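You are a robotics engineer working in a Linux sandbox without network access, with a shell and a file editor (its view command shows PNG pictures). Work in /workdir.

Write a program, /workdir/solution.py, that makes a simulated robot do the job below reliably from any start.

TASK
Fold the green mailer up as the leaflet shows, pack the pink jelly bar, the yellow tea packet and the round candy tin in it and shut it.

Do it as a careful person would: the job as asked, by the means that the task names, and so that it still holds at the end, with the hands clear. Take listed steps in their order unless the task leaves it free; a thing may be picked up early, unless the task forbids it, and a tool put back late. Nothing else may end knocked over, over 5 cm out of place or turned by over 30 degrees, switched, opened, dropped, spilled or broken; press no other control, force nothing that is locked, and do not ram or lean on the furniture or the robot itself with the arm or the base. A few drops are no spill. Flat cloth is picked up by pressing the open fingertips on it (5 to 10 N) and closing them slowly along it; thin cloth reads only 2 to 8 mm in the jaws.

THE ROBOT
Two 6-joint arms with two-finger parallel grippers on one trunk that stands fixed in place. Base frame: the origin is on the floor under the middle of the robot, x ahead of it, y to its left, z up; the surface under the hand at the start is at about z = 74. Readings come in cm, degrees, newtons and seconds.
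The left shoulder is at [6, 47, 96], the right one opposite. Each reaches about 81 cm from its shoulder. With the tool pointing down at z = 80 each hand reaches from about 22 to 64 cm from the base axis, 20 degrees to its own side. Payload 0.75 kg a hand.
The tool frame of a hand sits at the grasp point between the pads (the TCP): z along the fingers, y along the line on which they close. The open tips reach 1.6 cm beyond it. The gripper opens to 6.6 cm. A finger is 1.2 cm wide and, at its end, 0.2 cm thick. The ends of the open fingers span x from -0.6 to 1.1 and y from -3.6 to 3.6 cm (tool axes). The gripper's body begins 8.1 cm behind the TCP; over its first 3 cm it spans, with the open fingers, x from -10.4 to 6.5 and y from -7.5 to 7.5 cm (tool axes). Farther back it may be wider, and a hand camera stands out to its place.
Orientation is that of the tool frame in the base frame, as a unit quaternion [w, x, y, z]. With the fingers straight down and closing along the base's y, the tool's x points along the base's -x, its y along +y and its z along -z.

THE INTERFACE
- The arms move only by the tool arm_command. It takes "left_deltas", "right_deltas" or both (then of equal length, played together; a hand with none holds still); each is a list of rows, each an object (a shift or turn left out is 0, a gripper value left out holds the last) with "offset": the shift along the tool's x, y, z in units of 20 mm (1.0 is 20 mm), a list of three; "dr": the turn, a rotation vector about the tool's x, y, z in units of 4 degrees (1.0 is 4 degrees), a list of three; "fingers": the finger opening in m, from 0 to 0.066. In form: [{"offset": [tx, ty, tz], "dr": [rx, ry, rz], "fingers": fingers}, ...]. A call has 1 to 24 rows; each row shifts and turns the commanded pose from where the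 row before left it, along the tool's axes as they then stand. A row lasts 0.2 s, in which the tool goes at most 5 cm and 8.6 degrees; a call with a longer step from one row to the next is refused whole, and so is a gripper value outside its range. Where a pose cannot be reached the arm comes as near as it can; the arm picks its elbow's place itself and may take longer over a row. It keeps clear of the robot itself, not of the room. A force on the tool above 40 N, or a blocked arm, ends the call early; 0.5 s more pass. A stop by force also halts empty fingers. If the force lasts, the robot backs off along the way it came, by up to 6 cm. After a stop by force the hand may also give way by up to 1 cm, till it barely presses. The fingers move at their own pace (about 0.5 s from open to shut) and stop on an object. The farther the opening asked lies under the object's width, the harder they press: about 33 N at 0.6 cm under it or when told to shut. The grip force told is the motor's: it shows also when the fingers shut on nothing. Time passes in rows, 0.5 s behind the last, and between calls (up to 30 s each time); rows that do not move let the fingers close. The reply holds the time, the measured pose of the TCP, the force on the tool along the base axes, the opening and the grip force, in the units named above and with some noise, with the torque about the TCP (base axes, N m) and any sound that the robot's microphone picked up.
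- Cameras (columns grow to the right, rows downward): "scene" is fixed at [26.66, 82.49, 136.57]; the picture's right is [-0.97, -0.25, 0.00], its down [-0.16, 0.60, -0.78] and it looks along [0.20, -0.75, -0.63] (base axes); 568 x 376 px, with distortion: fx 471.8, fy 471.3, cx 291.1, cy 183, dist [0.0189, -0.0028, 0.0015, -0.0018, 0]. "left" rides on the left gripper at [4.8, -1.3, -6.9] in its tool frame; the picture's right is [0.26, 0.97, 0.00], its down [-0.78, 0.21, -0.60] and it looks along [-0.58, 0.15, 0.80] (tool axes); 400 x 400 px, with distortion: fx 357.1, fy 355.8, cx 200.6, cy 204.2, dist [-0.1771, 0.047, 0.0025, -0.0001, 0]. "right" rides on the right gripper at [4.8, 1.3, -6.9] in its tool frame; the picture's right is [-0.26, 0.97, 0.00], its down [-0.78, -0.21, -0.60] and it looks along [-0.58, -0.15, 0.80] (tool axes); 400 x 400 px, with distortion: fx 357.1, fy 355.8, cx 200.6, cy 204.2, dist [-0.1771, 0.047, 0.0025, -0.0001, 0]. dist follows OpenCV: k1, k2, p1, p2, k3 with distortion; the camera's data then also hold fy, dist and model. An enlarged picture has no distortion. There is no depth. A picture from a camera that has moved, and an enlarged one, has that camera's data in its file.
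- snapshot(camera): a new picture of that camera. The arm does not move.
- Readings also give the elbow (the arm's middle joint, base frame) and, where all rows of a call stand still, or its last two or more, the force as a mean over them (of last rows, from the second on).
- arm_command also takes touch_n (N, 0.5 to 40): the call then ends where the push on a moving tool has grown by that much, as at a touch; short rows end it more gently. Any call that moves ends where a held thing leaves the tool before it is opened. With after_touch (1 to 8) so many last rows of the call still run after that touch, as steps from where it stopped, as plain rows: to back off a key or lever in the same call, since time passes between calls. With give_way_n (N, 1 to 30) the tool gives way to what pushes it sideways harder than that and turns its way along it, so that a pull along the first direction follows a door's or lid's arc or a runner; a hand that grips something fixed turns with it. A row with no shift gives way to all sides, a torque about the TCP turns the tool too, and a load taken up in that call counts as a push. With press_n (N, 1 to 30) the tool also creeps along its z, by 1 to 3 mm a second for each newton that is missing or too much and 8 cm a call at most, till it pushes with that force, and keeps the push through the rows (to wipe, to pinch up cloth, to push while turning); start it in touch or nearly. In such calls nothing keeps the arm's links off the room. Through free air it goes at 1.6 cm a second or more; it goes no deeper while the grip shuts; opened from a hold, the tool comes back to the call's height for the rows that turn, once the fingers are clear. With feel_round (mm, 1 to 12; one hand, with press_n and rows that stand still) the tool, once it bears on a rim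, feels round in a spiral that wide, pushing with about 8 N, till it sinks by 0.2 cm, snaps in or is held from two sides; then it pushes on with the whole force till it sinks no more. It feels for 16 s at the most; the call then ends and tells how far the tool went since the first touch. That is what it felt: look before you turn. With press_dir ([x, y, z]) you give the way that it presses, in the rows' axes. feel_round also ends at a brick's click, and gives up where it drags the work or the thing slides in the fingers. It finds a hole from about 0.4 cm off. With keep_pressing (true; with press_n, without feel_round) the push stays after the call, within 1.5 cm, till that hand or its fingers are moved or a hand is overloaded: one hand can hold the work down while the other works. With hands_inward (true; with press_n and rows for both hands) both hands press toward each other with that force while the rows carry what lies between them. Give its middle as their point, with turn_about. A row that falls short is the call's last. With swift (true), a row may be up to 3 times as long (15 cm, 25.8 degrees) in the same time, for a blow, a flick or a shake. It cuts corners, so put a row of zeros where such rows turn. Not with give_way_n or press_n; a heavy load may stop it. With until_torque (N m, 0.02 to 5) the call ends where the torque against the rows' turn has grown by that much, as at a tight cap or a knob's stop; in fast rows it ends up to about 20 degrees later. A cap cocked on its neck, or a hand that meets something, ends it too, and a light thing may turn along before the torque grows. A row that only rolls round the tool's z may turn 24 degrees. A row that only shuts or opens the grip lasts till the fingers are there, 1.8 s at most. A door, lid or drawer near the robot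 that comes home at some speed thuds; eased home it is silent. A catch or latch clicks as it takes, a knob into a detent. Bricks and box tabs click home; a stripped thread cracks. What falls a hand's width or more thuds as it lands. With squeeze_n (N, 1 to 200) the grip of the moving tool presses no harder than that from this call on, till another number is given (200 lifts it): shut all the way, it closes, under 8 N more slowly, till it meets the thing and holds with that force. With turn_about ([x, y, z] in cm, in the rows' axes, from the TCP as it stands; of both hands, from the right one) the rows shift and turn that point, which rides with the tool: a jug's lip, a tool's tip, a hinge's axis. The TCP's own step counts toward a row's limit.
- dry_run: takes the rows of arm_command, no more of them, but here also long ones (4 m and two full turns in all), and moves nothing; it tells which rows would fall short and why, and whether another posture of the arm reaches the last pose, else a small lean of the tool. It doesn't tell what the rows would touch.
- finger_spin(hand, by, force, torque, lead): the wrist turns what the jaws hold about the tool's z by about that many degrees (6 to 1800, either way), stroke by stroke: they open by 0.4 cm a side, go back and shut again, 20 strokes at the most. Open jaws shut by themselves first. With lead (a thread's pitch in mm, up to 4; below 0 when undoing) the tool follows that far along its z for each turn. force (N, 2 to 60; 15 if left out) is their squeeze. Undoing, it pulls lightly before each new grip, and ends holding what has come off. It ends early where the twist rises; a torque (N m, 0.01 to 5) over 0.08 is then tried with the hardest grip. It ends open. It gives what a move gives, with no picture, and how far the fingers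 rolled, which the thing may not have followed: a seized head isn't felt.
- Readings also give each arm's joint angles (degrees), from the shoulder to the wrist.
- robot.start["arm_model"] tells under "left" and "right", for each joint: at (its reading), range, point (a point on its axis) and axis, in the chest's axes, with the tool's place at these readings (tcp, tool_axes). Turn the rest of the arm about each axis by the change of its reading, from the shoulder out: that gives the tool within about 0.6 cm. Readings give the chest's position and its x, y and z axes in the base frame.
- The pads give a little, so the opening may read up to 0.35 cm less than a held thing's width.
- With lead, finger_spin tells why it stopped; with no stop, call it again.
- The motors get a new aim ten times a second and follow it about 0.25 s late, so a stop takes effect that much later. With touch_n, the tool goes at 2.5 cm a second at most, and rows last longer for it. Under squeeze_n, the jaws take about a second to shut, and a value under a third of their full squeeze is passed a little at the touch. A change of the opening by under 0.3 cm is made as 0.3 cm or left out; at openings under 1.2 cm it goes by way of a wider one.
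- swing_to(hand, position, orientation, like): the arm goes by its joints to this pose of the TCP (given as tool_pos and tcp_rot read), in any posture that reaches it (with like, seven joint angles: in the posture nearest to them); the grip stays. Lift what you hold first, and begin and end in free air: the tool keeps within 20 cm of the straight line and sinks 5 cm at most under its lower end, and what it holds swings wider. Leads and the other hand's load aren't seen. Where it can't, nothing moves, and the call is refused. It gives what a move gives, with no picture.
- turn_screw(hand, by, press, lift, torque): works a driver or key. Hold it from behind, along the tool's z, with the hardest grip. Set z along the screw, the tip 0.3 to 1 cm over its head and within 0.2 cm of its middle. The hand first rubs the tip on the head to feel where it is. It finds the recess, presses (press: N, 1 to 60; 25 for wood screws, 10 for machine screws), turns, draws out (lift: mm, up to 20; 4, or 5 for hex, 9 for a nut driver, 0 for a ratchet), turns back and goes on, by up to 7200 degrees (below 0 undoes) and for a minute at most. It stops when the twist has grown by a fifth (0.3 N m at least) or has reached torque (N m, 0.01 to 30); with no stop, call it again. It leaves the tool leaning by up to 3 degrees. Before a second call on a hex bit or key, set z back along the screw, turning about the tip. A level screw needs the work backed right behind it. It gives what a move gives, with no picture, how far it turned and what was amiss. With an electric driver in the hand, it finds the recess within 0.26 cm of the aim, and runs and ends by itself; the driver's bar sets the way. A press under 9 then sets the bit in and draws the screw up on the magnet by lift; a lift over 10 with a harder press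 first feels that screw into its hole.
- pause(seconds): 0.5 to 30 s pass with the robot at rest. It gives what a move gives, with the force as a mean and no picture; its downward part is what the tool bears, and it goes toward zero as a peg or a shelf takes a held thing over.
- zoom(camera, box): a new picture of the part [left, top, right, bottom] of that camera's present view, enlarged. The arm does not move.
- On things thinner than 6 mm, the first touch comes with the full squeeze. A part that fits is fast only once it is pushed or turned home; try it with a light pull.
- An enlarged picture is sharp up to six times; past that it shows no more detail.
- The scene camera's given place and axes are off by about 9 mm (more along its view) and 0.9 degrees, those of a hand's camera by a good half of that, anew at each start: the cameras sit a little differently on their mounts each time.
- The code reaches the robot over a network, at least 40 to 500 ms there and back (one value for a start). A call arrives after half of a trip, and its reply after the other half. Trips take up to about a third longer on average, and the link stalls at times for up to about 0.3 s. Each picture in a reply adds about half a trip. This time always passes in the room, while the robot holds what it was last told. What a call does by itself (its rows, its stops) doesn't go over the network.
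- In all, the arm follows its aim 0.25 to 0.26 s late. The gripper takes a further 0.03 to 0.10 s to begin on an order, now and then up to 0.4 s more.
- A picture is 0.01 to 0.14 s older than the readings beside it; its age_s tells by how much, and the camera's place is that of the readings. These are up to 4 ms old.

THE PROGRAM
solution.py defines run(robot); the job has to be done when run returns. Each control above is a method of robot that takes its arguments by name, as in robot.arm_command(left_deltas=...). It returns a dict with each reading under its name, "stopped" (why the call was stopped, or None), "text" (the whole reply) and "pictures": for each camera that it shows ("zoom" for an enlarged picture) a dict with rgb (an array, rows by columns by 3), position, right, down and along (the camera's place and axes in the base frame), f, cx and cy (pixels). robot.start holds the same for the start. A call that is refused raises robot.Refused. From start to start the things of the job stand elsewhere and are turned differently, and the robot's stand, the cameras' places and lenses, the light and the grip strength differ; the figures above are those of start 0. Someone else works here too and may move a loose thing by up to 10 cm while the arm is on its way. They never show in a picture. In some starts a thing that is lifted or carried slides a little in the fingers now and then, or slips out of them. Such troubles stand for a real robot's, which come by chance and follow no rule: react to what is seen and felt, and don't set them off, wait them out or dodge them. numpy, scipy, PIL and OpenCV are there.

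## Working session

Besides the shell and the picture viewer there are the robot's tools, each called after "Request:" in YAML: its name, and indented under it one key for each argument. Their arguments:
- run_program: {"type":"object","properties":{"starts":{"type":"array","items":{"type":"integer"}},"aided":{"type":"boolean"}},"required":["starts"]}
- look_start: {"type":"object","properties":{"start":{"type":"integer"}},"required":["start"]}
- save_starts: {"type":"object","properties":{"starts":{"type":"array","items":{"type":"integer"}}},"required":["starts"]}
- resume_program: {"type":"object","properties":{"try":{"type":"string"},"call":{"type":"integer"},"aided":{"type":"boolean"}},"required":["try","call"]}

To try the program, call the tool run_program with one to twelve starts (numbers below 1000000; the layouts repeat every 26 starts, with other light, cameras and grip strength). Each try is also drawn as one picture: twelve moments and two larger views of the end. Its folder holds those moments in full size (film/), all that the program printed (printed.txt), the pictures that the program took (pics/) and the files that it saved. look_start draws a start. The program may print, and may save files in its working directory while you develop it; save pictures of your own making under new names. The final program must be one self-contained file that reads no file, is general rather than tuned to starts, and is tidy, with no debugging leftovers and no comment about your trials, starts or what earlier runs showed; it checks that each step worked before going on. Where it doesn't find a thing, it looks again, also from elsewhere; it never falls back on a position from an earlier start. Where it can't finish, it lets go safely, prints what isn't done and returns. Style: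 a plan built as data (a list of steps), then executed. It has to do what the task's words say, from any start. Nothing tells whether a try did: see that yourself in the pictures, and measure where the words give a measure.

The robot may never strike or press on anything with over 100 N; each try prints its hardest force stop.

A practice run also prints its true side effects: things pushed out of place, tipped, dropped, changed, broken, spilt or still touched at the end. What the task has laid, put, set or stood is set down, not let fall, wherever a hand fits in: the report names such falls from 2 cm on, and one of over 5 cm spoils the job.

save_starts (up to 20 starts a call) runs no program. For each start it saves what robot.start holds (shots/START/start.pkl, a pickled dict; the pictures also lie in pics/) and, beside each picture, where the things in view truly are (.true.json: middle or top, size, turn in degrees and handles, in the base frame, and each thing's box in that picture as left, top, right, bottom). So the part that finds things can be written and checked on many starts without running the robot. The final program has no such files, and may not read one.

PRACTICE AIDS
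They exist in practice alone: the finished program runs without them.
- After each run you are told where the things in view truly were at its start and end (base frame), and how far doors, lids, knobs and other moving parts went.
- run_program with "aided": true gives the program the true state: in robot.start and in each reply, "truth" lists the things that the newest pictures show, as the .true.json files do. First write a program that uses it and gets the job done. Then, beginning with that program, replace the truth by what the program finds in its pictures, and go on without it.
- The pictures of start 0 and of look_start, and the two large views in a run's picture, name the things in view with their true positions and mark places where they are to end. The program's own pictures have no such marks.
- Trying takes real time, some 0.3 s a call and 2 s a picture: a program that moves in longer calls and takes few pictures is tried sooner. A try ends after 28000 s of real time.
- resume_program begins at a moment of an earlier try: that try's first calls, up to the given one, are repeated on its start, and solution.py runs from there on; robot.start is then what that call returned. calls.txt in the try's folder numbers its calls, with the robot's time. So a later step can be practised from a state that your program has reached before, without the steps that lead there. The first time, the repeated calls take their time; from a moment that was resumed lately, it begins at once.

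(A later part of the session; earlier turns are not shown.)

```bash
cd /workdir; cat src/vision.py
```

```text
class View:
    """A picture without lens distortion, with the camera's stated pose and a map of the green card."""

    def __init__(self, picture):
        rgb = np.ascontiguousarray(picture["rgb"])
        self.K = np.array([[picture["f"], 0, picture["cx"]], [0, picture.get("fy", picture["f"]), picture["cy"]], [0, 0, 1]])
        if "dist" in picture:
            rgb = cv2.undistort(rgb, self.K, np.array(picture["dist"], float))
        self.rgb = rgb
        self.height, self.width = rgb.shape[:2]
        u, _, vt = np.linalg.svd(np.array([picture["right"], picture["down"], picture["along"]], float).T)
        self.stated = frame(u @ vt, picture["position"])
        self.pose = self.stated.copy()
        self.hidden = rgb.max(axis=2) == 0
        self.cast = np.ones(3)
        r, g, b = cv2.GaussianBlur(rgb.astype(np.float32), (0, 0), 0.7).transpose(2, 0, 1)
        excess = np.minimum(g - r, g - (r + b) / 2)
        self.green = (excess > 0.12 * g + 2.5) & (g - b > 0.04 * g)
        core = cv2.erode(self.green.astype(np.uint8), np.ones((3, 3))).astype(np.float32)
        level = cv2.GaussianBlur(excess * core, (0, 0), 3) / (cv2.GaussianBlur(core, (0, 0), 3) + 1e-4)
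        self.soft = np.where(level > 4, np.clip(excess / np.maximum(level, 4), 0, 1), 0).astype(np.float32)
        self.dark = cv2.morphologyEx(((g < 80) & ~self.green).astype(np.uint8), cv2.MORPH_OPEN, np.ones((13, 13))) > 0

    def evidence(self):
        """For each pixel: 1 for green card, -1 for anything else, 0 where the robot may hide it."""
        return np.where(self.hidden | self.dark, 0, 2 * self.soft - 1).astype(np.float32)

    def find_cast(self):
        """The colour that the grey table has in this picture."""
        rgb = self.rgb + 1.0
        grey = ~(self.hidden | self.dark | self.green) & (rgb.min(axis=2) > 0.75 * rgb.max(axis=2)) & (rgb.max(axis=2) < 245)
        return unit(np.median(rgb[grey], axis=0) if grey.sum() > 2000 else np.ones(3))

    def tint(self):
        """Red, green and blue of each pixel, without its brightness and the camera's cast."""
        rgb = (cv2.GaussianBlur(self.rgb.astype(np.float32), (0, 0), 0.7) + 1) / self.cast
        return (rgb / rgb.max(axis=2, keepdims=True)).transpose(2, 0, 1)

    def project(self, points, pose=None):
        local = apply(inverse(self.pose if pose is None else pose), points)
        return local[..., :2] / np.maximum(local[..., 2:], 0.5) * np.diag(self.K)[:2] + self.K[:2, 2]

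    def rays(self, pixels):
        flat = (np.asarray(pixels, float) - self.K[:2, 2]) / np.diag(self.K)[:2]
        return np.concatenate([flat, np.ones_like(flat[..., :1])], axis=-1) @ self.pose[:3, :3].T

    def on_level(self, pixels, z):
        rays = self.rays(pixels)
        return self.pose[:3, 3] + rays * ((z - self.pose[2, 3]) / np.minimum(rays[..., 2:], -1e-3))

    def sample(self, image, pixels, outside=0):
        pixels = np.asarray(pixels, np.float32).reshape(len(pixels), -1, 2)
        return cv2.remap(image.astype(np.float32), pixels[..., 0], pixels[..., 1], cv2.INTER_LINEAR, borderValue=outside)

    def hide(self, hulls, margin):
        """Mark what these convex bodies cover."""
        mask = np.zeros((self.height, self.width), np.uint8)
        for hull in hulls:
            outline = cv2.convexHull(np.clip(self.project(hull), -5000, 5000).astype(np.int32))
            cv2.fillConvexPoly(mask, outline, 1)
        self.hidden = self.hidden | (cv2.distanceTransform(1 - mask, cv2.DIST_L2, 3) <= margin)


def match_edges(view, frames, reach):
    """Pairs the mailer's visible edge points with green borders in the picture, up to reach pixels away.
    Gives their sample numbers, flat places, normals in the picture, found pixels, and the numbers looked for."""
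    eye = view.pose[:3, 3]
    T = np.array([frames[name] for name in NAMES])[EDGE_PANEL]
    above = np.einsum("ni,ni->n", T[:, :3, 2], eye - T[:, :3, 3]) > CARD / 2
    flat = np.c_[EDGE_POINT, np.where(above, CARD, 0.0), np.ones(len(T))]
    points = np.einsum("nij,nj->ni", T, flat)[:, :3]
    outward = np.einsum("nij,nj->ni", T[:, :3, :2], EDGE_OUT)
    pixels = view.project(points)
    along = view.project(points + 0.1 * np.cross(T[:, :3, 2], outward)) - pixels
    normal = along[:, ::-1] * [1, -1] / (np.linalg.norm(along, axis=1, keepdims=True) + 1e-9)
    normal *= np.sign(np.sum(normal * (view.project(points + 0.1 * outward) - pixels), axis=1))[:, None]
    keep = np.flatnonzero((pixels > 4).all(axis=1) & (pixels < [view.width - 5, view.height - 5]).all(axis=1))
    if len(keep):
        probes = pixels[keep, None] + normal[keep, None] * np.array([-2.5, -0.7, 0.9, 2.2])[:, None]
        depth, green = (v.reshape(-1, 4) for v in cast(frames, eye, view.rays(probes).reshape(-1, 3)))
        own = (points[keep] - eye) @ view.pose[:3, 2]
        clear = view.sample(view.hidden, probes).max(axis=1) == 0
        keep = keep[clear & green[:, :2].all(axis=1) & ~green[:, 2:].any(axis=1) & (np.abs(depth[:, 1] - own) < 0.5)]
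    if not len(keep):
        return keep, flat[keep], normal[keep], pixels[keep], keep
    steps = np.arange(-reach - 3, reach + 3.01, 0.5)
    trail = pixels[keep, None] + normal[keep, None] * steps[:, None]
    profile = view.sample(view.soft, trail)
    blocked = view.sample(view.hidden | view.dark, trail, 1) > 0
    fall = (profile[:, :-8] + profile[:, 1:-7] - profile[:, 7:-1] - profile[:, 8:]) / 2
    fall[blocked[:, :-8] | blocked[:, 8:]] = 0
    best = np.argmax(fall * np.exp(-0.5 * (steps[4:-4] / reach) ** 2), axis=1)
    rows = np.arange(len(keep))
    window = profile[rows[:, None], best[:, None] + np.arange(9)]
    drop = np.maximum(window[:, :-1] - window[:, 1:], 0) ** 2
    offset = steps[best] + (drop @ (np.arange(8) * 0.5 + 0.25)) / (drop.sum(axis=1) + 1e-9)
    good = fall[rows, best] > 0.45
    hit = keep[good]
    return hit, flat[hit], normal[hit], pixels[hit] + normal[hit] * offset[good, None], keep


def edge_errors(view, pose, frames, match):
    numbers, flat, normal, found = match[:4]
    T = np.array([frames[name] for name in NAMES])[EDGE_PANEL[numbers]]
    return np.sum((view.project(np.einsum("nij,nj->ni", T, flat)[:, :3], pose) - found) * normal, axis=1)


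def refine(values, spread, errors, matcher, reaches):
    """Robust least squares round a prior (values, spread), matching anew for each reach.
    Gives the new values and their covariance."""
    prior, values = np.array(values, float), np.array(values, float)
    information = np.diag(1 / np.array(spread, float) ** 2) if np.ndim(spread) == 1 else np.linalg.inv(spread)
    nudge = 1e-3 * np.sqrt(np.diag(np.linalg.inv(information)))
    for reach in reaches:
        matches = matcher(values, reach)
        error = errors(values, matches)
        slope = np.array([(errors(values + np.eye(len(values))[k] * nudge[k], matches) - error) / nudge[k]
                          for k in range(len(values))]).T
        step = np.zeros(len(values))
        for scale in np.geomspace(max(reach / 2, 1.0), max(reach / 6, 0.8), 5):
            weight = 1 / (1 + ((error + slope @ step) / scale) ** 2) ** 2 / (2 * scale) ** 2
            normal = slope.T @ (slope * weight[:, None]) + information
            step = -np.linalg.solve(normal, slope.T @ (weight * error) + information @ (values - prior))
        values = values + step
    return values, np.linalg.inv(normal)


def nudged(pose, change):
    """The pose shifted and turned (base axes) about its own origin."""
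    return frame(rot(change[3:]) @ pose[:3, :3], pose[:3, 3] + change[:3])


def level_grid(centre, span, step, z=TABLE_Z + CARD):
    """Points of a level square, as rows (y) by columns (x)."""
    ticks = np.arange(-span, span + step / 2, step)
    x, y = np.meshgrid(centre[0] + ticks, centre[1] + ticks)
    return np.dstack([x, y, np.full_like(x, z)])


def find_blank(views, centre, span, headings, step=0.5):
    """The place of the flat blank that best covers the green in these views, and how much of it (cm2) is seen."""
    grid = level_grid(centre, span + 28, step)
    evidence = np.clip(sum(view.sample(view.evidence(), view.project(grid)) for view in views), -1, 1)
    local = level_grid((0, 0), 28, step)[..., :2]
    best = []
    for heading in headings:
        shape = (panel_at(local @ rz(np.radians(heading))[:2, :2]) >= 0).astype(np.float32)
        _, score, _, corner = cv2.minMaxLoc(cv2.matchTemplate(evidence, shape, cv2.TM_CCORR))
        best.append((score * step ** 2, *(np.array(centre[:2]) - span + step * np.array(corner)), heading))
    return np.array(max(best)[1:]), max(best)[0]


def top_view(views, maps, grid):
    """The sum of one map a view over a grid of points, where the robot doesn't hide them."""
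    total = np.zeros(grid.shape[:2], np.float32)
    for view, values in zip(views, maps):
        rays = grid - view.pose[:3, 3]
        free = (rays @ view.pose[:3, 2] > 10) & (grid[..., 0] + rays[..., 0] * 9.5 / rays[..., 2] > 17.5) & (grid[..., 0] > 15)
        total += free * view.sample(values * ~(view.hidden | view.dark), view.project(grid))
    return total


def survey(views, box, step=0.5):
    """From views of the table round the flat blank: the table's near edge, the leaflet's foot and the board's pose."""
    grid = level_grid((40, 0), 48, step)
    x, y = grid[..., 0], grid[..., 1]
    blank = cv2.dilate((panel_at(apply(inverse(box), grid)[..., :2]) >= 0).astype(np.uint8), np.ones((7, 7))) > 0
    warm = [np.where(r - np.minimum(g, b) > 0.18, 0.5, -0.5) for r, g, b in map(View.tint, views)]
    warm = np.clip(top_view(views, warm, grid), -1, 1)
    floor = warm * ~blank * (np.abs(y - box[1, 3]) < 16) * (x < box[0, 3])
    table_x = x[0, np.argmax(np.cumsum(floor.sum(axis=0) + 1e-3))] + step / 2
    drawn = (top_view(views, [view.green for view in views], grid) > 0.9) & ~blank & (np.abs(y - 12) < 30)
    far = x[blank].max() - 1.5
    leaflet_x = np.min(x[(cv2.erode(drawn.astype(np.uint8), np.ones((3, 3))) > 0) & (x > far - 6)], initial=75) - 3.5
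    local, found = level_grid((0, 0), 17, step), []
    for heading in range(0, 180, 3):
        outside = (np.abs(local @ rz(np.radians(heading)))[..., :2] - np.array(BOARD[:2]) / 2).max(axis=2)
        shape = np.where(outside < 0, 1, -1.5 * (outside < 2)).astype(np.float32)
        _, score, _, corner = cv2.minMaxLoc(cv2.filter2D(warm * (x > table_x), -1, shape) * (x > table_x + 5))
        found.append((score * step ** 2, x[corner[::-1]], y[corner[::-1]], heading))
    if max(found)[0] < 250:
        raise Trouble("the board is not seen")
    return table_x, max(leaflet_x, far), standing(max(found)[1:])


def find_packet(view, name, near, span, level):
    """The pose of the pink or the yellow packet that stands on this level, or None."""
    size = np.array(ITEMS[name])
    r, g, b = view.tint()
    coloured = (r - g > 0.18) & (b - g > -0.05) if name == "jelly bar" else (g - b > 0.34) & (r > 0.97) & (g > 0.72)
    coloured = cv2.morphologyEx(coloured.astype(np.uint8), cv2.MORPH_CLOSE, np.ones((7, 7))) > 0
    evidence = np.where(view.hidden, 0, np.where(coloured, 1, view.dark - 1.0)).astype(np.float32)
    grid, local = level_grid(near, span, 0.3, level + 1.2), level_grid((0, 0), 4.8, 0.3)
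    top, found = view.sample(evidence, view.project(grid)), []
    for heading in range(0, 180, 10):
        shape = (np.abs(local @ rz(np.radians(heading)))[..., :2] < size[:2] / 2).all(axis=2).astype(np.float32)
        _, score, _, corner = cv2.minMaxLoc(cv2.filter2D(top, -1, shape / shape.sum(), borderType=cv2.BORDER_CONSTANT))
        found.append((score, *grid[corner[::-1]][:2], heading))

    def pose(place):
        return frame(rz(np.radians(place[2])), (*place[:2], level))

    def misfit(place):
        outline = cv2.convexHull(np.round(8 * view.project(apply(pose(place), block(size)))).astype(np.int32))
        mask = cv2.fillConvexPoly(np.zeros(evidence.shape, np.uint8), outline, 255, cv2.LINE_AA, 3)
        return -np.vdot(mask.astype(np.float32), evidence)

    score, *place = max(found)
    if score < 0.35:
        return None
    simplex = place + np.vstack([np.zeros(3), np.diag([0.5, 0.5, 8])])
    return pose(minimize(misfit, place, method="Nelder-Mead", options={"initial_simplex": simplex, "maxfev": 90}).x)


def find_tin(view, near, span, level, step=0.1):
    """The pose of the tin that stands on this level, known by the dark ring on its pale lid, or None."""
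    grid = level_grid(near, span, step, level + ITEMS["candy tin"][2])
    pixels = view.project(grid)
    light = np.log(cv2.GaussianBlur(view.sample(view.rgb[..., 0], pixels), (0, 0), 0.7) + 5)
    pale = view.sample((view.tint().min(axis=0) > 0.8) & ~view.hidden & ~view.dark, pixels)

    def round_about(image, radius):
        return np.array([cv2.warpAffine(image, np.array([[1, 0, radius / step * np.cos(a)], [0, 1, radius / step * np.sin(a)]]),
                                        image.shape) for a in np.arange(20) * np.pi / 10])

    contrast = 0.6 * round_about(light, 1.5) + 0.4 * round_about(light, 2.08) - round_about(light, 1.82)
    lettered = cv2.blur(np.abs(light - cv2.blur(light, (7, 7))), (17, 17)) > 0.018
    score = np.sort(contrast * round_about(pale, 1.5) * round_about(pale, 2.2), axis=0)[5:11].mean(axis=0) * lettered
    _, best, _, corner = cv2.minMaxLoc(cv2.GaussianBlur(score, (0, 0), 0.7))
    return frame(p=(*grid[corner[::-1]][:2], level)) if best > 0.03 else None


def find_item(view, name, near, span, level):
    return find_tin(view, near, span, level) if name == "candy tin" else find_packet(view, name, near, span, level)


@lru_cache(None)
def finger_outline(hand):
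    """Points on the outline that the open fingers show to the hand's camera (tool frame)."""
    points = []
    for sign, upper, lower, taper, rim, flare in (
            (1, (0.76, 3.3, 1.67), (-0.26, 3.3, 1.72), -0.102, 0.11, (0.206, 0.411, -1)),
            (-1, (0.74, 3.3, 1.7), (-0.27, 3.3, 1.76), -0.214, 0.08, (0.197, 0.448, -1))):
        edges = [np.linspace(upper, lower, 7)[1:-1], lower + np.outer(np.linspace(0.3, 3.5, 8), (taper, 0, -1)),
                 np.add(upper, (0, rim, 0)) + np.outer(np.linspace(0.3, 2.2, 6), flare)]
        points.append(np.vstack(edges) * [1, sign if hand == "right" else -sign, 1])
    return np.vstack(points)


def find_fingers(views):
    """The fingers stay dark in all views of a hand's camera. Gives each pixel's distance outside them."""
    bright = cv2.GaussianBlur(np.sort([view.rgb.max(axis=2) for view in views], axis=0)[-2], (0, 0), 0.8)
    plain = np.mean([view.green for view in views], axis=0) < 0.3
    dark = plain & (bright < cv2.threshold(bright[plain], 0, 1, cv2.THRESH_OTSU)[0])
    labels = cv2.connectedComponents(cv2.morphologyEx(dark.astype(np.uint8), cv2.MORPH_OPEN, np.ones((5, 5))))[1]
    mask = np.isin(labels, 1 + np.argsort(-np.bincount(labels.ravel())[1:])[:2]).astype(np.uint8)
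    distance = cv2.distanceTransform(1 - mask, cv2.DIST_L2, 5) - cv2.distanceTransform(mask, cv2.DIST_L2, 5) + mask - 0.5
    return cv2.GaussianBlur(distance.astype(float), (0, 0), 1)


def finger_errors(view, fingers, change):
    pixels = view.project(finger_outline(view.hand), view.mount @ frame(rot(change[3:]), change[:3]))
    return map_coordinates(fingers, pixels.T[::-1], order=1, cval=1.0)


MOUNT_SPREAD = np.array([0.35, 0.35, 0.9, 0.006, 0.006, 0.006])


def find_mount(view, fingers):
    """How the camera truly sits on the hand, as far as the fingers' outline tells."""
    def errors(x):
        return np.r_[finger_errors(view, fingers, x * MOUNT_SPREAD), x]

    fits = [least_squares(errors, [0, 0, along, 0, 0, 0], loss="soft_l1") for along in (-2, -1, 0, 1, 2)]
    return min(fits, key=lambda fit: fit.cost).x * MOUNT_SPREAD


def sight_on_blank(view, place):
    """The camera's pose in the flat blank's frame and its covariance, or None where the picture doesn't tell."""
    place, seen = find_blank([view], place, 8, place[2] + np.arange(-14, 15, 2))
    start, frames = inverse(standing(place)) @ view.pose, panel_frames({})
    sight = copy(view)

    def matcher(change, reach):
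        sight.pose = nudged(start, change)
        return match_edges(sight, frames, reach)

    change, covariance = refine(np.zeros(6), [2, 2, 1.5, 0.06, 0.06, 0.03], lambda change, match: edge_errors(
        sight, nudged(start, change), frames, match), matcher, [20, 14, 10, 6, 4, 3, 3])
    match = matcher(change, 3)
    good = np.sum(np.abs(edge_errors(sight, sight.pose, frames, match)) < 1.2)
    return (sight.pose, covariance) if seen > 60 and good > max(40, 0.6 * len(match[4])) else None


def camera_pose(arm, view, errors):
    """Where a hand's camera truly was, given the errors of the six joints and of its mount."""
    return arm.kin.pose(view.joints + errors[:6]) @ view.mount @ frame(rot(errors[9:]), errors[6:9])


def fit_arms(arms, sights, fingers, errors, place):
    """The errors of both arms that explain the fingers' outlines and the sights (view, pose, covariance) of
    one blank. Gives them, the blank's place and each sight's misfit."""
    spread = np.r_[np.tile(np.r_[np.radians([1, 0.6, 0.6, 3, 2, 3]), MOUNT_SPREAD], 2), 5, 5, 10]
    play = np.diag([0.04] * 3 + [0.0012] * 3) ** 2
    whiten = [np.linalg.inv(np.linalg.cholesky(covariance + play)) for _, _, covariance in sights]
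    samples = {view.hand: view for view, _, _ in sights}

    def parts(x):
        return dict(zip(HANDS, (x * spread)[:24].reshape(2, 12))), place + (x * spread)[24:]

    def misfits(x):
        errors, place = parts(x)
        cameras = inverse(standing(place)) @ [camera_pose(arms[view.hand], view, errors[view.hand]) for view, _, _ in sights]
        return np.array([scale @ np.r_[camera[:3, 3] - pose[:3, 3], cv2.Rodrigues(camera[:3, :3] @ pose[:3, :3].T)[0][:, 0]]
                         for camera, (_, pose, _), scale in zip(cameras, sights, whiten)])

    def residuals(x):
        outlines = [finger_errors(view, fingers[hand], parts(x)[0][hand][6:]) / 2 for hand, view in samples.items()]
        return np.concatenate([misfits(x).ravel(), *outlines, x])

    x = least_squares(residuals, np.r_[errors["left"], errors["right"], 0, 0, 0] / spread, loss="soft_l1", f_scale=2, max_nfev=15).x
    return *parts(x), np.sqrt(np.mean(misfits(x) ** 2, axis=1))


def aimed(hand, target, bearing, elevation, distance, spin=0):
    """The tool's pose from which its camera sees a point between the fingertips, looking along this bearing."""
    eye = np.array([4.8, -1.3 if hand == "left" else 1.3, -6.9])
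    gaze = unit(TIP - eye)
    x, y, z = tool_axes(0) @ gaze
    R = (rz(np.radians(bearing)) @ ry(np.radians(elevation)) @ rx(np.radians(spin)) @ ry(np.arcsin(z))
         @ rz(-np.arctan2(y, x)) @ tool_axes(0))
    return frame(R, target - R @ (eye + distance * gaze))
```

```bash
cd /workdir; cat src/dev.py; cat src/arm.py
```

```text
import glob, pickle, sys, time, traceback
LOG = []
LOCAL = False


class Spy:
    """Development only: records every call."""
    def __init__(self, robot):
        self.r = robot
        self.start = robot.start
        self.Refused = robot.Refused
        self.last = self.newest = robot.start
        self.n = 0
        self.shots = {}

    def __getattr__(self, name):
        def call(**kw):
            r = getattr(self.r, name)(**kw)
            self.n += 1; self.newest = r
            if name != 'dry_run': self.last = {**self.last, **r}
            if LOCAL: return r
            if name == 'snapshot':
                self.shots[kw['camera']] = {**self.last, 'pictures': r['pictures']}
            with open('text.txt', 'a') as f: print('---', self.n, name, {k: (len(v) if k.endswith('deltas') else v) for k, v in kw.items()}, r.get('stopped'), '\n' + r['text'], file=f)
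            return r
        return call


def truth_box(truth):
    th = {t['name']: t for t in truth}
    m = th['green mailer']
    a = np.radians(m['yaw'] + 90)
    return frame(rz(a), [m['centre'][0], m['centre'][1], TABLE_Z])


def angles(truth):
    found = {t['name'][13:]: t['now'] for t in truth if 'now' in t}
    th = {t['name'][13:]: t for t in truth if 'pivot' in t}
    m = [t for t in truth if t['name'] == 'green mailer']
    if m and m[0]['tilt'] < 2:
        B = inverse(truth_box(truth))
        for wall, e, kids in (('back wall', 1, ('lid', 'left back ear', 'right back ear')), ('front wall', -1, ('left front ear', 'right front ear'))):
            P = [apply(B, th[k]['pivot']) for k in kids if k in th]
            if wall not in found and P:
                found[wall] = float(np.mean([np.degrees(np.arctan2(p[2] - 0.15, e * p[0] - 5.15)) for p in P]))
    return found


def say(*a):
    with open('log.txt', 'a') as f:
        print(*a, file=f)


def detail(*a):
    if LOCAL: return say(*a)
    with open('detail.txt', 'a') as f:
        print(*a, file=f)


def fine_box(truth):
    P = []; Q = []
    ref = {'back wall': (5.15, 0), 'front wall': (-5.15, 0)}
    for n, s in (('left', 1), ('right', -1)):
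        ref.update({n + ' outer wall': (0, s * 8.33)})
    for t in truth:
        if t['name'][13:] in ref: P.append(ref[t['name'][13:]]); Q.append(t['pivot'][:2])
    if len(P) < 3:
        return truth_box(truth)
    P = np.array(P); Q = np.array(Q); p = P - P.mean(0); q = Q - Q.mean(0)
    a = np.arctan2((p[:, 0] * q[:, 1] - p[:, 1] * q[:, 0]).sum(), (p * q).sum())
    return frame(rz(a), [*(Q.mean(0) - rz(a)[:2, :2] @ P.mean(0)), 74])


def brief(truth):
    m = [t for t in truth if t['name'] == 'green mailer']
    s = ' '.join(''.join(w[0] for w in k.split()) + f'={v:.0f}' for k, v in sorted(angles(truth).items()) if abs(v) >= 1)
    return (f"{m[0]['centre']} {m[0]['yaw']} t{m[0]['tilt']} " if m else '') + s


def zoom_at(robot, cam, p, size):
    d = np.array(p) - cam['position']; z = d @ cam['along']
    u = cam['cx'] + cam['f'] * d @ cam['right'] / z; v = cam['cy'] + cam['f'] * d @ cam['down'] / z
    w = size / 2 * cam['f'] / z
    return robot.zoom(camera='scene', box=[int(max(u - w, 0)), int(max(v - w * .66, 0)), int(min(u + w, 568)), int(min(v + w * .66, 376))])


TRUTHNAME = {'front wall': 'front', 'back wall': 'back', 'lid': 'lid', 'flap': 'flap', 'tuck flap': 'flap'}
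for s_ in ('left', 'right'):
    TRUTHNAME.update({s_ + ' front ear': s_ + ' front ear', s_ + ' back ear': s_ + ' back ear', s_ + ' lid wing': s_ + ' wing', s_ + ' outer wall': s_ + ' outer', s_ + ' wall top': s_ + ' top', s_ + ' inner wall': s_ + ' inner'})


ITEMNAME = {'jelly bar': 'pink jelly bar', 'tea packet': 'yellow tea packet', 'candy tin': 'round candy tin'}


class Lab(Packer):
    """Development only: logs, records looks, may use the true state, and saves its state for resuming."""
    MODE = 'truth'
    SKIP = ('robot', 'arms')

    def __init__(self, robot, resume=None):
        np.set_printoptions(precision=2, suppress=True, linewidth=200)
        super().__init__(Spy(robot))
        self.number, self.shift, self.t0 = 0, np.eye(4), time.process_time()
        self.aided = 'truth' in robot.start
        if resume:
            state, arms, self.robot.n = pickle.load(open(glob.glob(f'/workdir/runs/{resume[0]}*/state{resume[1]}.pkl')[0], 'rb'))
            self.__dict__.update({k: v for k, v in state.items() if k not in ('t0', 'aided')})
            for h in HANDS: self.arms[h].__dict__.update({k: v for k, v in arms[h].items()})
            self.arms.take({**robot.start, 'text': ''}) if 'left_tool_pos' in robot.start else None
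        else:
            self.cam = {k: v for k, v in robot.start['pictures']['scene'].items() if k != 'rgb'}
        if not LOCAL: pickle.dump(robot.start, open('start.pkl', 'wb'))

    def save(self):
        if LOCAL: return
        if 'left_tool_pos' not in self.robot.newest: self.arms.take(self.robot.pause(seconds=0.5))
        state = {k: v for k, v in self.__dict__.items() if k not in self.SKIP}
        pickle.dump((state, {h: {k: v for k, v in self.arms[h].__dict__.items() if k != 'kin'} for h in HANDS}, self.robot.n), open(f'state{self.number}.pkl', 'wb'))

    def truth(self):
        """The true state of all that the hands' newest pictures and an enlarged scene picture show."""
        found = {t['name']: t for r in self.robot.shots.values() if r['time'] == self.robot.last['time'] for t in r.get('truth', [])}
        if not LOCAL: found.update({t['name']: t for t in zoom_at(self.robot, self.cam, self.card_points().mean(axis=0), 46).get('truth', [])})
        else: found = {t['name']: t for t in self.robot.last['truth']}
        return list(found.values())

    def explore(self):
        if not LOCAL:
            super().explore()
            if self.aided:
                self.robot.snapshot(camera='scene'); self.shift = self.box @ inverse(fine_box(self.robot.last['truth']))
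                say('miss', self.box[:2, 3] - fine_box(self.robot.last['truth'])[:2, 3], np.degrees(rotvec(self.shift[:3, :3])[2]).round(1))
            say('found', self.place(), self.table_x, self.leaflet_x, self.board[:2, 3], *(np.degrees(self.arms[h].offset).round(1) for h in HANDS))
            return
        t = self.robot.last['truth']; self.box = fine_box(t); b = [x for x in t if 'board' in x['name']][0]
        for h in HANDS: self.arms.settle(h)
        x = self.card_points()[:, 0]
        self.board, self.table_x, self.leaflet_x = standing((*b['centre'][:2], b['yaw'])), min(x.min(), 20), max(59, x.max())
        self.things['board'] = apply(self.board, slab(BOARD))

    def shot(self, hand):
        if LOCAL: return None
        view = super().shot(hand); view.raw = self.robot.shots[hand]
        return view

    def estimate(self, views, parts):
        prior = self.box, dict(self.folds)
        t = self.truth() if self.aided else []
        if not LOCAL:
            with open('looks.pkl', 'ab') as f:
                pickle.dump(dict(n=self.robot.n, number=self.number, raws={v.hand: v.raw for v in views}, box=prior[0], folds=prior[1], parts=parts, truth=t, shift=self.shift,
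                                 staying=set(self.staying), holder=self.holder, by_side=self.by_side, keys=dict(self.keys)), f)
        true = {TRUTHNAME[k]: v for k, v in angles(t).items()}
        if self.MODE == 'truth':
            self.box = self.shift @ fine_box(t); self.folds.update(true)
            d = inverse(prior[0]) @ self.box
            detail(self.robot.n, 'LOOK', parts, 'moved', d[:2, 3], round(np.degrees(np.arctan2(d[1, 0], d[0, 0])), 1), brief(t))
            return
        super().estimate(views, parts)
        if self.aided:
            d = inverse(self.shift @ fine_box(t)) @ self.box
            detail(self.robot.n, 'LOOK', parts, 'miss', d[:2, 3], round(np.degrees(np.arctan2(d[1, 0], d[0, 0])), 1), {k: round(self.folds[k] - v) for k, v in true.items() if abs(self.folds[k] - v) > 3}, brief(t))
        else: detail(self.robot.n, 'LOOK', parts, self.place(), short(self.folds))

    def note(self, view, name, near, span):
        t = [t for t in self.robot.last.get('truth', []) if t['name'] == ITEMNAME[name]]
        if LOCAL:
            self.items[name] = frame(rz(np.radians(t[0]['yaw'])), (*t[0]['centre'][:2], t[0]['centre'][2] - 0.9)); self.things[name] = apply(self.items[name], slab(ITEMS[name]))
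            return True
        found = super().note(view, name, near, span)
        with open('items.pkl', 'ab') as f: pickle.dump((self.robot.n, name, near, span, view.raw, t), f)
        P = self.items.get(name)
        detail(self.robot.n, 'ITEM', name, found and (P[:3, 3], round(np.degrees(np.arctan2(P[1, 0], P[0, 0])))), [(x['centre'], x['yaw']) for x in t])
        return found

    def log(self, h, tag=''):
        r = self.robot.last
        w = self.arms[h].width / 2; T = inverse(self.box) @ self.arms[h].true; f = self.keys[h][FINGER] if h in self.keys else 0
        detail(self.robot.n, r['time'], tag, h[0], apply(T, TIP + [0, f * w, 0]), f'w{2*w:.2f}/{r[h + "_gripper_force"]:.0f}', np.round(self.box[:3, :3].T @ self.arms[h].force).astype(int), brief(r.get('truth', [])), r.get('touch', ''), 'CLICK' if 'click' in r['text'] else '')
        if LOCAL: self.robot.r.snap(f'{self.robot.n} {tag}')

    def follow(self, hand, keys, *a, **kw):
        try: super().follow(hand, keys, *a, **kw)
        except Stopped as e: self.log(hand, 'STOP ' + str(e)); detail(self.robot.last['text'][-400:]); raise
        self.log(hand, 'go')

    def travel(self, hand, k):
        super().travel(hand, k); self.log(hand, 'to')

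    def reach(self, hand, pose, opening):
        try: super().reach(hand, pose, opening)
        except Trouble as e: detail(self.robot.n, 'REACH', hand, pose[:3, 3], repr(e)); raise
        if self.robot.last.get('touch'): detail('TOUCH on the way', hand, self.robot.last['touch'])

    def park(self, hand):
        super().park(hand); detail(self.robot.n, 'park', hand)

    def slide(self, place):
        detail('slide', self.place(), '->', place); super().slide(place); self.log('left', 'slid')

    def drag(self, place, *a):
        detail('drag', self.place(), '->', place); super().drag(place, *a); self.log(self.holder, 'dragged')

    def spot(self, moves, *a):
        t = time.process_time(); p, room = super().spot(moves, *a)
        tight = lambda rows, names: {n: round(float(v[0]), 1) for n, v in sorted(zip(names.split(), rows), key=lambda e: -e[1][0]) if v[0] < 1.5}
        detail('spot', p, f'{room:.1f} {time.process_time() - t:.1f}s', *(tight(self.hand_rooms(h, moves, p[None]), 'reach j2 roll pitch body leaflet board' + ' edge dig' * 99) for h in HANDS), tight(self.card_room(p[None]), 'body leaflet board edge'))
        return p, room

    def verify(self, goal):
        super().verify(goal)

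    def let_all_go(self):
        e = sys.exc_info()[1]
        say('  !', self.robot.n, repr(e)[:150], [f.name for f in traceback.extract_tb(e.__traceback__)[1:4]]); detail('TROUBLE', repr(e))
        super().let_all_go()


def short(folds):
    return ' '.join(''.join(w[0] for w in k.split()) + 'l' * (k == 'flap') + f'={v:.0f}' for k, v in folds.items() if abs(v) >= 3)


def develop(robot, resume=None, first=0, last=99, mode='truth', prepare=None):
    Lab.MODE = mode
    c = Lab(robot, resume)
    if prepare: prepare(c)
    try:
        for c.number in range(c.number if resume else first, min(last + 1, len(PLAN))):
            words, *step = PLAN[c.number]; step[0] = getattr(Lab, step[0].__name__)
            c.save(); detail('==', c.number, words); n = c.robot.n
            amiss = carry_out(c, *step)
            say(c.number, f'[{n}]', words[:28], 'FAILED' if amiss else f'x{c.attempt + 1}', f"t={c.robot.last['time']:.0f} cpu={time.process_time() - c.t0:.0f}", c.place().round().astype(int), short({k: c.folds[k] for k in step[2]}))
            if amiss: break
        else:
            c.number += 1; c.save()
        if last >= len(PLAN) - 1 or amiss:
            for h in HANDS:
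                with suppress(Trouble): c.park(h)
        if not LOCAL and c.aided: say('end', brief(c.truth()))
    except Exception:
        say(traceback.format_exc()[-900:])
    return c
from contextlib import suppress
from copy import copy
from functools import lru_cache
from itertools import combinations, product

import cv2
import numpy as np
from scipy.ndimage import map_coordinates
from scipy.optimize import least_squares, minimize
from scipy.spatial import ConvexHull, KDTree
from scipy.spatial.transform import Rotation

HANDS = ("left", "right")
TABLE_Z = 74.0
UP = np.array([0.0, 0.0, 1.0])


def unit(v):
    v = np.asarray(v, float)
    return v / np.linalg.norm(v)


def rot(vector):
    return cv2.Rodrigues(np.asarray(vector, float))[0]


def rotvec(matrix):
    return Rotation.from_matrix(matrix).as_rotvec()


def rx(a):
    c, s = np.cos(a), np.sin(a)
    return np.array([[1, 0, 0], [0, c, -s], [0, s, c]])


def ry(a):
    c, s = np.cos(a), np.sin(a)
    return np.array([[c, 0, s], [0, 1, 0], [-s, 0, c]])


def rz(a):
    c, s = np.cos(a), np.sin(a)
    return np.array([[c, -s, 0], [s, c, 0], [0, 0, 1]])


def frame(R=np.eye(3), p=(0, 0, 0)):
    T = np.eye(4)
    T[:3, :3], T[:3, 3] = R, p
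    return T


def inverse(T):
    return frame(T[:3, :3].T, -T[:3, :3].T @ T[:3, 3])


def apply(T, points):
    return np.asarray(points, float) @ T[:3, :3].T + T[:3, 3]


def blend(A, B, t):
    turn = rotvec(A[:3, :3].T @ B[:3, :3])
    return frame(A[:3, :3] @ rot(turn * t), A[:3, 3] + (B[:3, 3] - A[:3, 3]) * t)


def gap(A, B):
    """Distance (cm) and angle (degrees) between two poses."""
    cosine = (np.trace(A[:3, :3].T @ B[:3, :3]) - 1) / 2
    return np.linalg.norm(A[:3, 3] - B[:3, 3]), np.degrees(np.arccos(np.clip(cosine, -1, 1)))


class Kinematics:
    """One arm's joints (radians), in the sense of the right arm; the left arm is its mirror image."""

    FLANGE = ry(np.pi / 2)
    STIFFNESS = np.array([150, 265, 227, 30, 37, 10.4])

    def __init__(self, hand, start):
        model = start["arm_model"][hand]
        points = np.array(model["point"])
        self.sense = np.array([-1, 1, 1, -1, 1, -1] if hand == "left" else [1] * 6)
        self.shoulder = points[1] + np.round(start["chest position"], 1)
        upper = points[3] - points[1]
        self.upper = np.linalg.norm(upper)
        self.kink = np.arctan2(np.hypot(*upper[:2]), upper[2]) - np.radians(model["at"][1])
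        self.fore = np.linalg.norm(points[5] - points[3])
        self.wrist = np.linalg.norm(np.array(model["tcp"]) - points[5])
        self.limits = np.radians(np.delete(model["range"], 2, axis=0))

    def joints(self, reading):
        return np.radians(np.delete(reading, 2)) * self.sense

    def links(self, q):
        """The elbow, the wrist's centre and the tool's pose."""
        base = rz(q[0])
        elbow = self.shoulder + base @ ry(q[1] + self.kink) @ UP * self.upper
        fore = base @ ry(q[1] + q[2] - np.pi / 2)
        wrist = elbow + fore[:, 0] * self.fore
        hand = fore @ rx(q[3]) @ ry(q[4]) @ rx(q[5])
        return elbow, wrist, frame(hand @ self.FLANGE, wrist + hand[:, 0] * self.wrist)

    def pose(self, q):
        return self.links(q)[2]

    def give(self, q, point, force):
        """How far the soft joints' aims must lie ahead for the tool to push with this force at this point."""
        local = apply(inverse(self.pose(q)), point)
        levers = np.array([apply(self.pose(q + 1e-4 * step), local) - point for step in np.eye(6)]) / 1e-4
        return levers @ force / 100 / self.STIFFNESS

    def solve_all(self, poses):
        """For tool poses (elbow up, wrist bent down): the joints, and how far (cm) each is within reach."""
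        w = poses[..., :3, 3] - poses[..., :3, 2] * self.wrist - self.shoulder
        spare = self.upper + self.fore - np.linalg.norm(w, axis=-1)
        reach = np.clip(self.upper + self.fore - spare, 15, self.upper + self.fore - 1e-6)
        inner = np.arccos((self.upper ** 2 + reach ** 2 - self.fore ** 2) / (2 * self.upper * reach))
        q0 = np.arctan2(w[..., 1], w[..., 0])
        q1 = np.arctan2(np.hypot(w[..., 0], w[..., 1]), w[..., 2]) - inner - self.kink
        q2 = np.arccos((reach ** 2 - self.upper ** 2 - self.fore ** 2) / (2 * self.upper * self.fore)) + self.kink
        c0, s0, c, s = np.cos(q0), np.sin(q0), np.sin(q1 + q2), -np.cos(q1 + q2)
        fore = np.stack([c0 * c, s0 * c, -s, -s0, c0, 0 * c, c0 * s, s0 * s, c], axis=-1).reshape(*q0.shape, 3, 3)
        M = fore @ poses[..., :3, :3] @ self.FLANGE.T
        return np.stack([q0, q1, q2, np.arctan2(M[..., 1, 0], -M[..., 2, 0]), np.arccos(np.clip(M[..., 0, 0], -1, 1)),
                         np.arctan2(M[..., 0, 1], M[..., 0, 2])], axis=-1), spare

    def solve(self, pose):
        """The joints for one pose, or None out of reach."""
        q, spare = self.solve_all(pose)
        return q if spare > 0.05 else None
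```

```bash
cd /workdir; cat c.sh tx.sh mk.sh; cat runs/060_start6/log.txt | cut -c1-220; sed -n '/^== 7/,$p' runs/060_start6/detail.txt | head -40 | ./c.sh 230
```

```text
#!/bin/bash
sed 's/  */ /g; s/\[ /[/g; s/, 74.1.\]/]/; s/ t0 / /; s/w0.00.2. //; s/w6.6..0 //; s/\[0 0 0\] //; s/ \]/]/g; s/{} //g; s/'"'"'//g; s/np.float64//g' | cut -c1-${1:-190}
#!/bin/bash
# tx.sh run first last : compact readings of calls
python - "$@" <<'P'
import sys,re,glob
t=open(glob.glob(f'/workdir/runs/{sys.argv[1]}*/text.txt')[0]).read()
for b in t.split('--- ')[1:]:
    n=int(b.split()[0])
    if int(sys.argv[2])<=n<=int(sys.argv[3]):
        h=sys.argv[4] if len(sys.argv)>4 else '(?:left|right)'
        out=[re.sub(r'\s+',' ',b.split('\n')[0])[:70]]+[x[0][0]+':'+x[1] for x in re.findall(r'^('+h+r')_(?:tool_pos|force|joint angles): (.*)',b,re.M)]
        out+=[l[:260] for l in b.split('\n')[1:] if l and not re.match(r'(left|right)_|time|chest|stops so|stopped in|picture|camera',l)]
        print(' '.join(out).replace(', ',' '))
P
#!/bin/bash
# usage: ./mk.sh "arguments of develop()"   or   ./mk.sh final
cd /workdir/src
if [ "$1" = final ]; then cat arm.py model.py motion.py cell.py vision.py look.py ops.py task.py > ../solution.py; exit; fi
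cat arm.py model.py motion.py cell.py vision.py look.py ops.py task.py dev.py $2 > ../solution.py
printf "\n\ndef run(robot):\n    develop(robot, $1)\n" >> ../solution.py
miss [0.23 0.01] 0.2
found [32.33  3.11 -7.76] 17.25 60.0 [ 38.5 -23.5] [ 0.   0.2 -0.2  0.  -0.   2.3] [-0.4  0.2 -0.2  1.4 -0.7  1.7]
0 [0] find the mailer and the boar x1 t=100 cpu=8 [32  3 -8] 
  ! 77 Stopped('stopped in row 2 (left hand): the force on the tool passed its limit at 40 N (the readings are from after the stop); the commanded pose is no ['start_front', 'play', 'follow']
  ! 102 Trouble('the front panel stands at 5 degrees') ['verify', 'verify']
  ! 111 Stopped('stopped in row 2 (left hand): the force on the tool passed its limit at 40 N (the readings are from after the stop); the commanded pose is no ['start_front', 'slide', 'slide']
1 [54] start the front wall's fold x4 t=268 cpu=13 [34  7 16] f=24
2 [137] fold the front wall up x1 t=298 cpu=14 [34  7 21] f=69
3 [152] start the back wall's fold x1 t=362 cpu=16 [35  7 18] b=42
  ! 181 Stopped('a hand fell short') ['crease_back', 'make_room', 'bring']
4 [176] fold the back wall up x2 t=464 cpu=19 [36 15 -2] b=87
  ! 235 Stopped('a hand fell short') ['fold_ears', 'grip', 'make_room']
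5 [228] fold the left ears in x2 t=550 cpu=22 [43 12  4] lfe=91 lbe=87
6 [267] fold the right ears in x1 t=603 cpu=23 [43 12 -5] rfe=91 rbe=89
7 [294] start the right side wall's  x1 t=618 cpu=23 [43 12 -5] ro=26
  ! 330 Trouble('the right outer panel stands at 52 degrees') ['verify', 'verify']
  ! 344 Stopped('stopped in row 8 (right hand): the force on the tool passed its limit at 40 N (the readings are from after the stop); the commanded pose is n ['roll_side', 'play', 'follow']
  ! 366 Stopped('stopped in row 8 (right hand): the force on the tool passed its limit at 40 N (the readings are from after the stop); the commanded pose is n ['roll_side', 'play', 'follow']
  ! 385 Stopped('stopped in row 8 (right hand): the force on the tool passed its limit at 40 N (the readings are from after the stop); the commanded pose is n ['roll_side', 'play', 'follow']
8 [301] roll the right side wall in  FAILED t=805 cpu=28 [47  0 19] ro=51 rt=34 ri=72
end [48.3, -0.5, 74.1] -72.0 t0 bw=80 fw=70 rbe=90 rfe=89 riw=72 row=51 rwt=34
== 7 start the right side walls fold
295 607.3 go l [-6.18 1.17 3.03] w0.19/33 [7 -3 -3] [43.0, 11.9, 74.2] -95.0 t1 bw=80 fw=73 lbe=87 lfe=91 llw=10 rbe=89 rfe=91 
spot [43.3 12.08 -4.64] 2.4 0.0s {}
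296 610.4 go l [-6.25 -6.3 9.81] w0.19/33 [-10 16 2] [42.6, 7.6, 81.4] -95.0 t60 bw=80 fw=73 lbe=87 lfe=91 rbe=89 rfe=90 row=60 rwt=1 
297 613.6 go l [-6.07 1.37 2.98] w0.19/33 [2 -2 5] [43.0, 11.8, 74.3] -96.0 t1 bw=79 fw=73 lbe=87 lfe=91 llw=10 rbe=89 rfe=90 row=26 
298 617.7 go l [-6.12 1.43 2.8] w0.19/33 [1 0 1] [43.0, 11.8, 74.2] -96.0 bw=79 fw=73 lbe=87 lfe=91 llw=10 rbe=89 rfe=90 row=26 
300 LOOK (right outer,) moved [-0.06 -0.23] -0.6 [43.0, 11.8, 74.2] -95.0 bw=79 fw=73 lbe=87 lfe=91 llw=10 rbe=89 rfe=90 row=26
== 8 roll the right side wall in and lock it
302 621.8 go l [-5.3 1.63 2.86] w0.19/33 [-7 4 2] [43.1, 11.9, 74.2] -95.0 bw=79 fw=88 lbe=87 lfe=91 llw=10 rbe=89 rfe=90 row=26 
spot [45. 1.5 24.] 1.0 0.2s {reach: 1.3, leaflet: 1.0} {}
spot [45. 1.5 24.] 1.0 0.1s {reach: 1.3, leaflet: 1.0} {}
drag [43.22 11.85 -5.28] -> [45. 1.5 24.]
303 626.0 dragged l [-5.35 1.58 2.9] w0.19/33 [0 2 4] [44.7, 1.3, 74.2] -67.0 bw=79 fw=88 lbe=87 lfe=91 llw=10 rbe=89 rfe=90 row=25 
306 LOOK () moved [0.05 -0.04] 0.1 [44.7, 1.3, 74.2] -67.0 bw=79 fw=88 lbe=87 lfe=91 llw=10 rbe=89 rfe=90 row=25
307 632.5 to r [-0.49 -22.26 1.88] [-9 1 3] [44.7, 1.3, 74.2] -67.0 bw=79 fw=88 lbe=87 lfe=91 rbe=89 rfe=90 row=25 rwt=1 
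308 635.2 go r [-0.57 -9.28 9.35] [-16 -4 0] [44.7, 1.3, 74.2] -67.0 bw=79 fw=88 lbe=87 lfe=91 rbe=89 rfe=90 riw=6 row=83 rwt=7 
309 639.0 go r [-0.4 -3.94 6.07] w5.17/0 [-20 -9 3] [44.7, 1.3, 74.1] -67.0 bw=80 fw=88 lbe=87 lfe=91 rbe=90 rfe=91 riw=31 row=90 rwt=62 
310 641.8 go r [-0.4 -5.32 1.92] w3.25/1 [-20 -9 4] [44.7, 1.4, 74.1] -66.0 bw=80 fw=88 lbe=87 lfe=91 rbe=89 rfe=91 riw=90 row=89 rwt=63 
311 644.0 go r [-0.99 -7.59 1.94] w0.92/20 [15 6 -10] [44.8, 1.2, 74.2] -68.0 bw=81 fw=88 lbe=87 lfe=91 rbe=90 rfe=90 riw=119 row=90 rwt=61 
312 645.1 go r [-0.97 -7.61 2.07] w0.92/20 [14 4 -14] [44.8, 1.2, 74.3] -68.0 t1 bw=81 fw=88 lbe=87 lfe=91 rbe=90 rfe=90 riw=119 row=90 rwt=61 
313 647.0 go r [-0.93 -7.56 1.85] w0.92/20 [3 1 23] [44.8, 1.3, 74.2] -68.0 bw=81 fw=88 lbe=87 lfe=91 rbe=90 rfe=90 riw=119 row=90 rwt=61 
314 649.1 go r [-0.32 -7.46 2.11] w1.18/4 [-20 -12 7] [44.9, 1.4, 74.2] -66.0 bw=80 fw=88 lbe=87 lfe=91 rbe=90 rfe=90 riw=120 row=90 rwt=59 
315 651.4 go r [-1.06 -7.56 1.67] w0.90/22 [19 7 -7] [44.9, 1.3, 74.2] -68.0 t1 bw=80 fw=88 lbe=87 lfe=91 rbe=90 rfe=90 riw=121 row=90 rwt=58 
316 652.5 go r [-1.15 -7.63 1.72] w0.90/21 [11 4 -16] [44.8, 1.2, 74.3] -68.0 t1 bw=81 fw=88 lbe=87 lfe=91 rbe=90 rfe=90 riw=120 row=90 rwt=59 
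317 654.5 go r [-1.18 -7.6 1.58] w0.90/21 [-21 -8 21] [44.8, 1.2, 74.2] -69.0 bw=81 fw=88 lbe=87 lfe=91 rbe=90 rfe=90 riw=119 row=90 rwt=60 
318 656.4 go r [-0.37 -7.5 2.01] w1.03/26 [-27 -15 6] [45.0, 1.5, 74.2] -66.0 t1 bw=81 fw=88 lbe=87 lfe=91 rbe=90 rfe=90 riw=120 row=90 rwt=59 
319 658.8 go r [-0.96 -7.57 1.62] w0.92/17 [26 10 -6] [44.9, 1.3, 74.3] -68.0 t1 bw=81 fw=88 lbe=87 lfe=91 rbe=90 rfe=90 riw=121 row=90 rwt=59 
320 659.9 go r [-1.04 -7.62 1.69] w0.92/18 [23 8 -10] [44.9, 1.2, 74.3] -68.0 t1 bw=81 fw=88 lbe=87 lfe=91 rbe=90 rfe=90 riw=120 row=90 rwt=60 
321 661.8 go r [-1.21 -7.62 1.47] w0.90/17 [-12 -5 21] [44.8, 1.2, 74.2] -69.0 bw=81 fw=88 lbe=87 lfe=91 rbe=90 rfe=90 riw=119 row=90 rwt=60 
322 663.9 go r [-0.26 -7.49 2.] w1.05/32 [-17 -12 7] [45.0, 1.5, 74.2] -66.0 bw=81 fw=88 lbe=87 lfe=91 rbe=90 rfe=90 riw=121 row=90 rwt=58 
323 666.2 go r [-1. -7.54 1.63] w0.92/21 [20 7 -6] [44.8, 1.3, 74.2] -68.0 t1 bw=81 fw=88 lbe=87 lfe=91 rbe=90 rfe=90 riw=121 row=90 rwt=58 
324 667.3 go r [-1.04 -7.59 1.73] w0.92/21 [20 8 -16] [44.9, 1.2, 74.3] -68.0 t1 bw=81 fw=88 lbe=87 lfe=91 rbe=90 rfe=90 riw=120 row=90 rwt=59 
325 669.2 go r [-1.12 -7.59 1.55] w0.90/21 [-4 -1 21] [44.8, 1.2, 74.2] -68.0 bw=81 fw=88 lbe=87 lfe=91 rbe=90 rfe=90 riw=119 row=90 rwt=60 
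326 671.3 go r [-0.48 -7.4 1.84] w1.24/6 [-25 -14 5] [44.9, 1.5, 74.2] -66.0 bw=81 fw=88 lbe=87 lfe=91 rbe=90 rfe=90 riw=121 row=90 rwt=58 
327 673.0 go r [-0.73 -6.35 7.7] w3.23/0 [1 2 -8] [44.8, 1.4, 74.2] -67.0 bw=81 fw=88 lbe=87 lfe=91 rbe=88 rfe=90 riw=72 row=52 rwt=34 
330 LOOK (right outer, right top, right inner) moved [0.11 -0.05] -0.1 [44.8, 1.4, 74.2] -67.0 bw=81 fw=88 lbe=87 lfe=91 rbe=88 rfe=90 riw=72 row=52
TROUBLE Trouble(the right outer panel stands at 52 degrees)
335 LOOK (right outer, right top, right inner) moved [0.3 0.25] -2.3 [45.0, 1.7, 74.1] -69.0 bw=80 fw=70 lbe=87 lfe=91 llw=10 rfe=90 riw=72 row=51 rwt=34
spot [45. 1.5 26.] 2.3 0.1s {}
336 690.8 to l [-7.65 4.85 6.59] w3.76/0 [1 -2 1] [45.0, 1.7, 74.1] -69.0 bw=81 fw=70 lbe=87 lfe=91 llw=10 rfe=90 riw=72 
```

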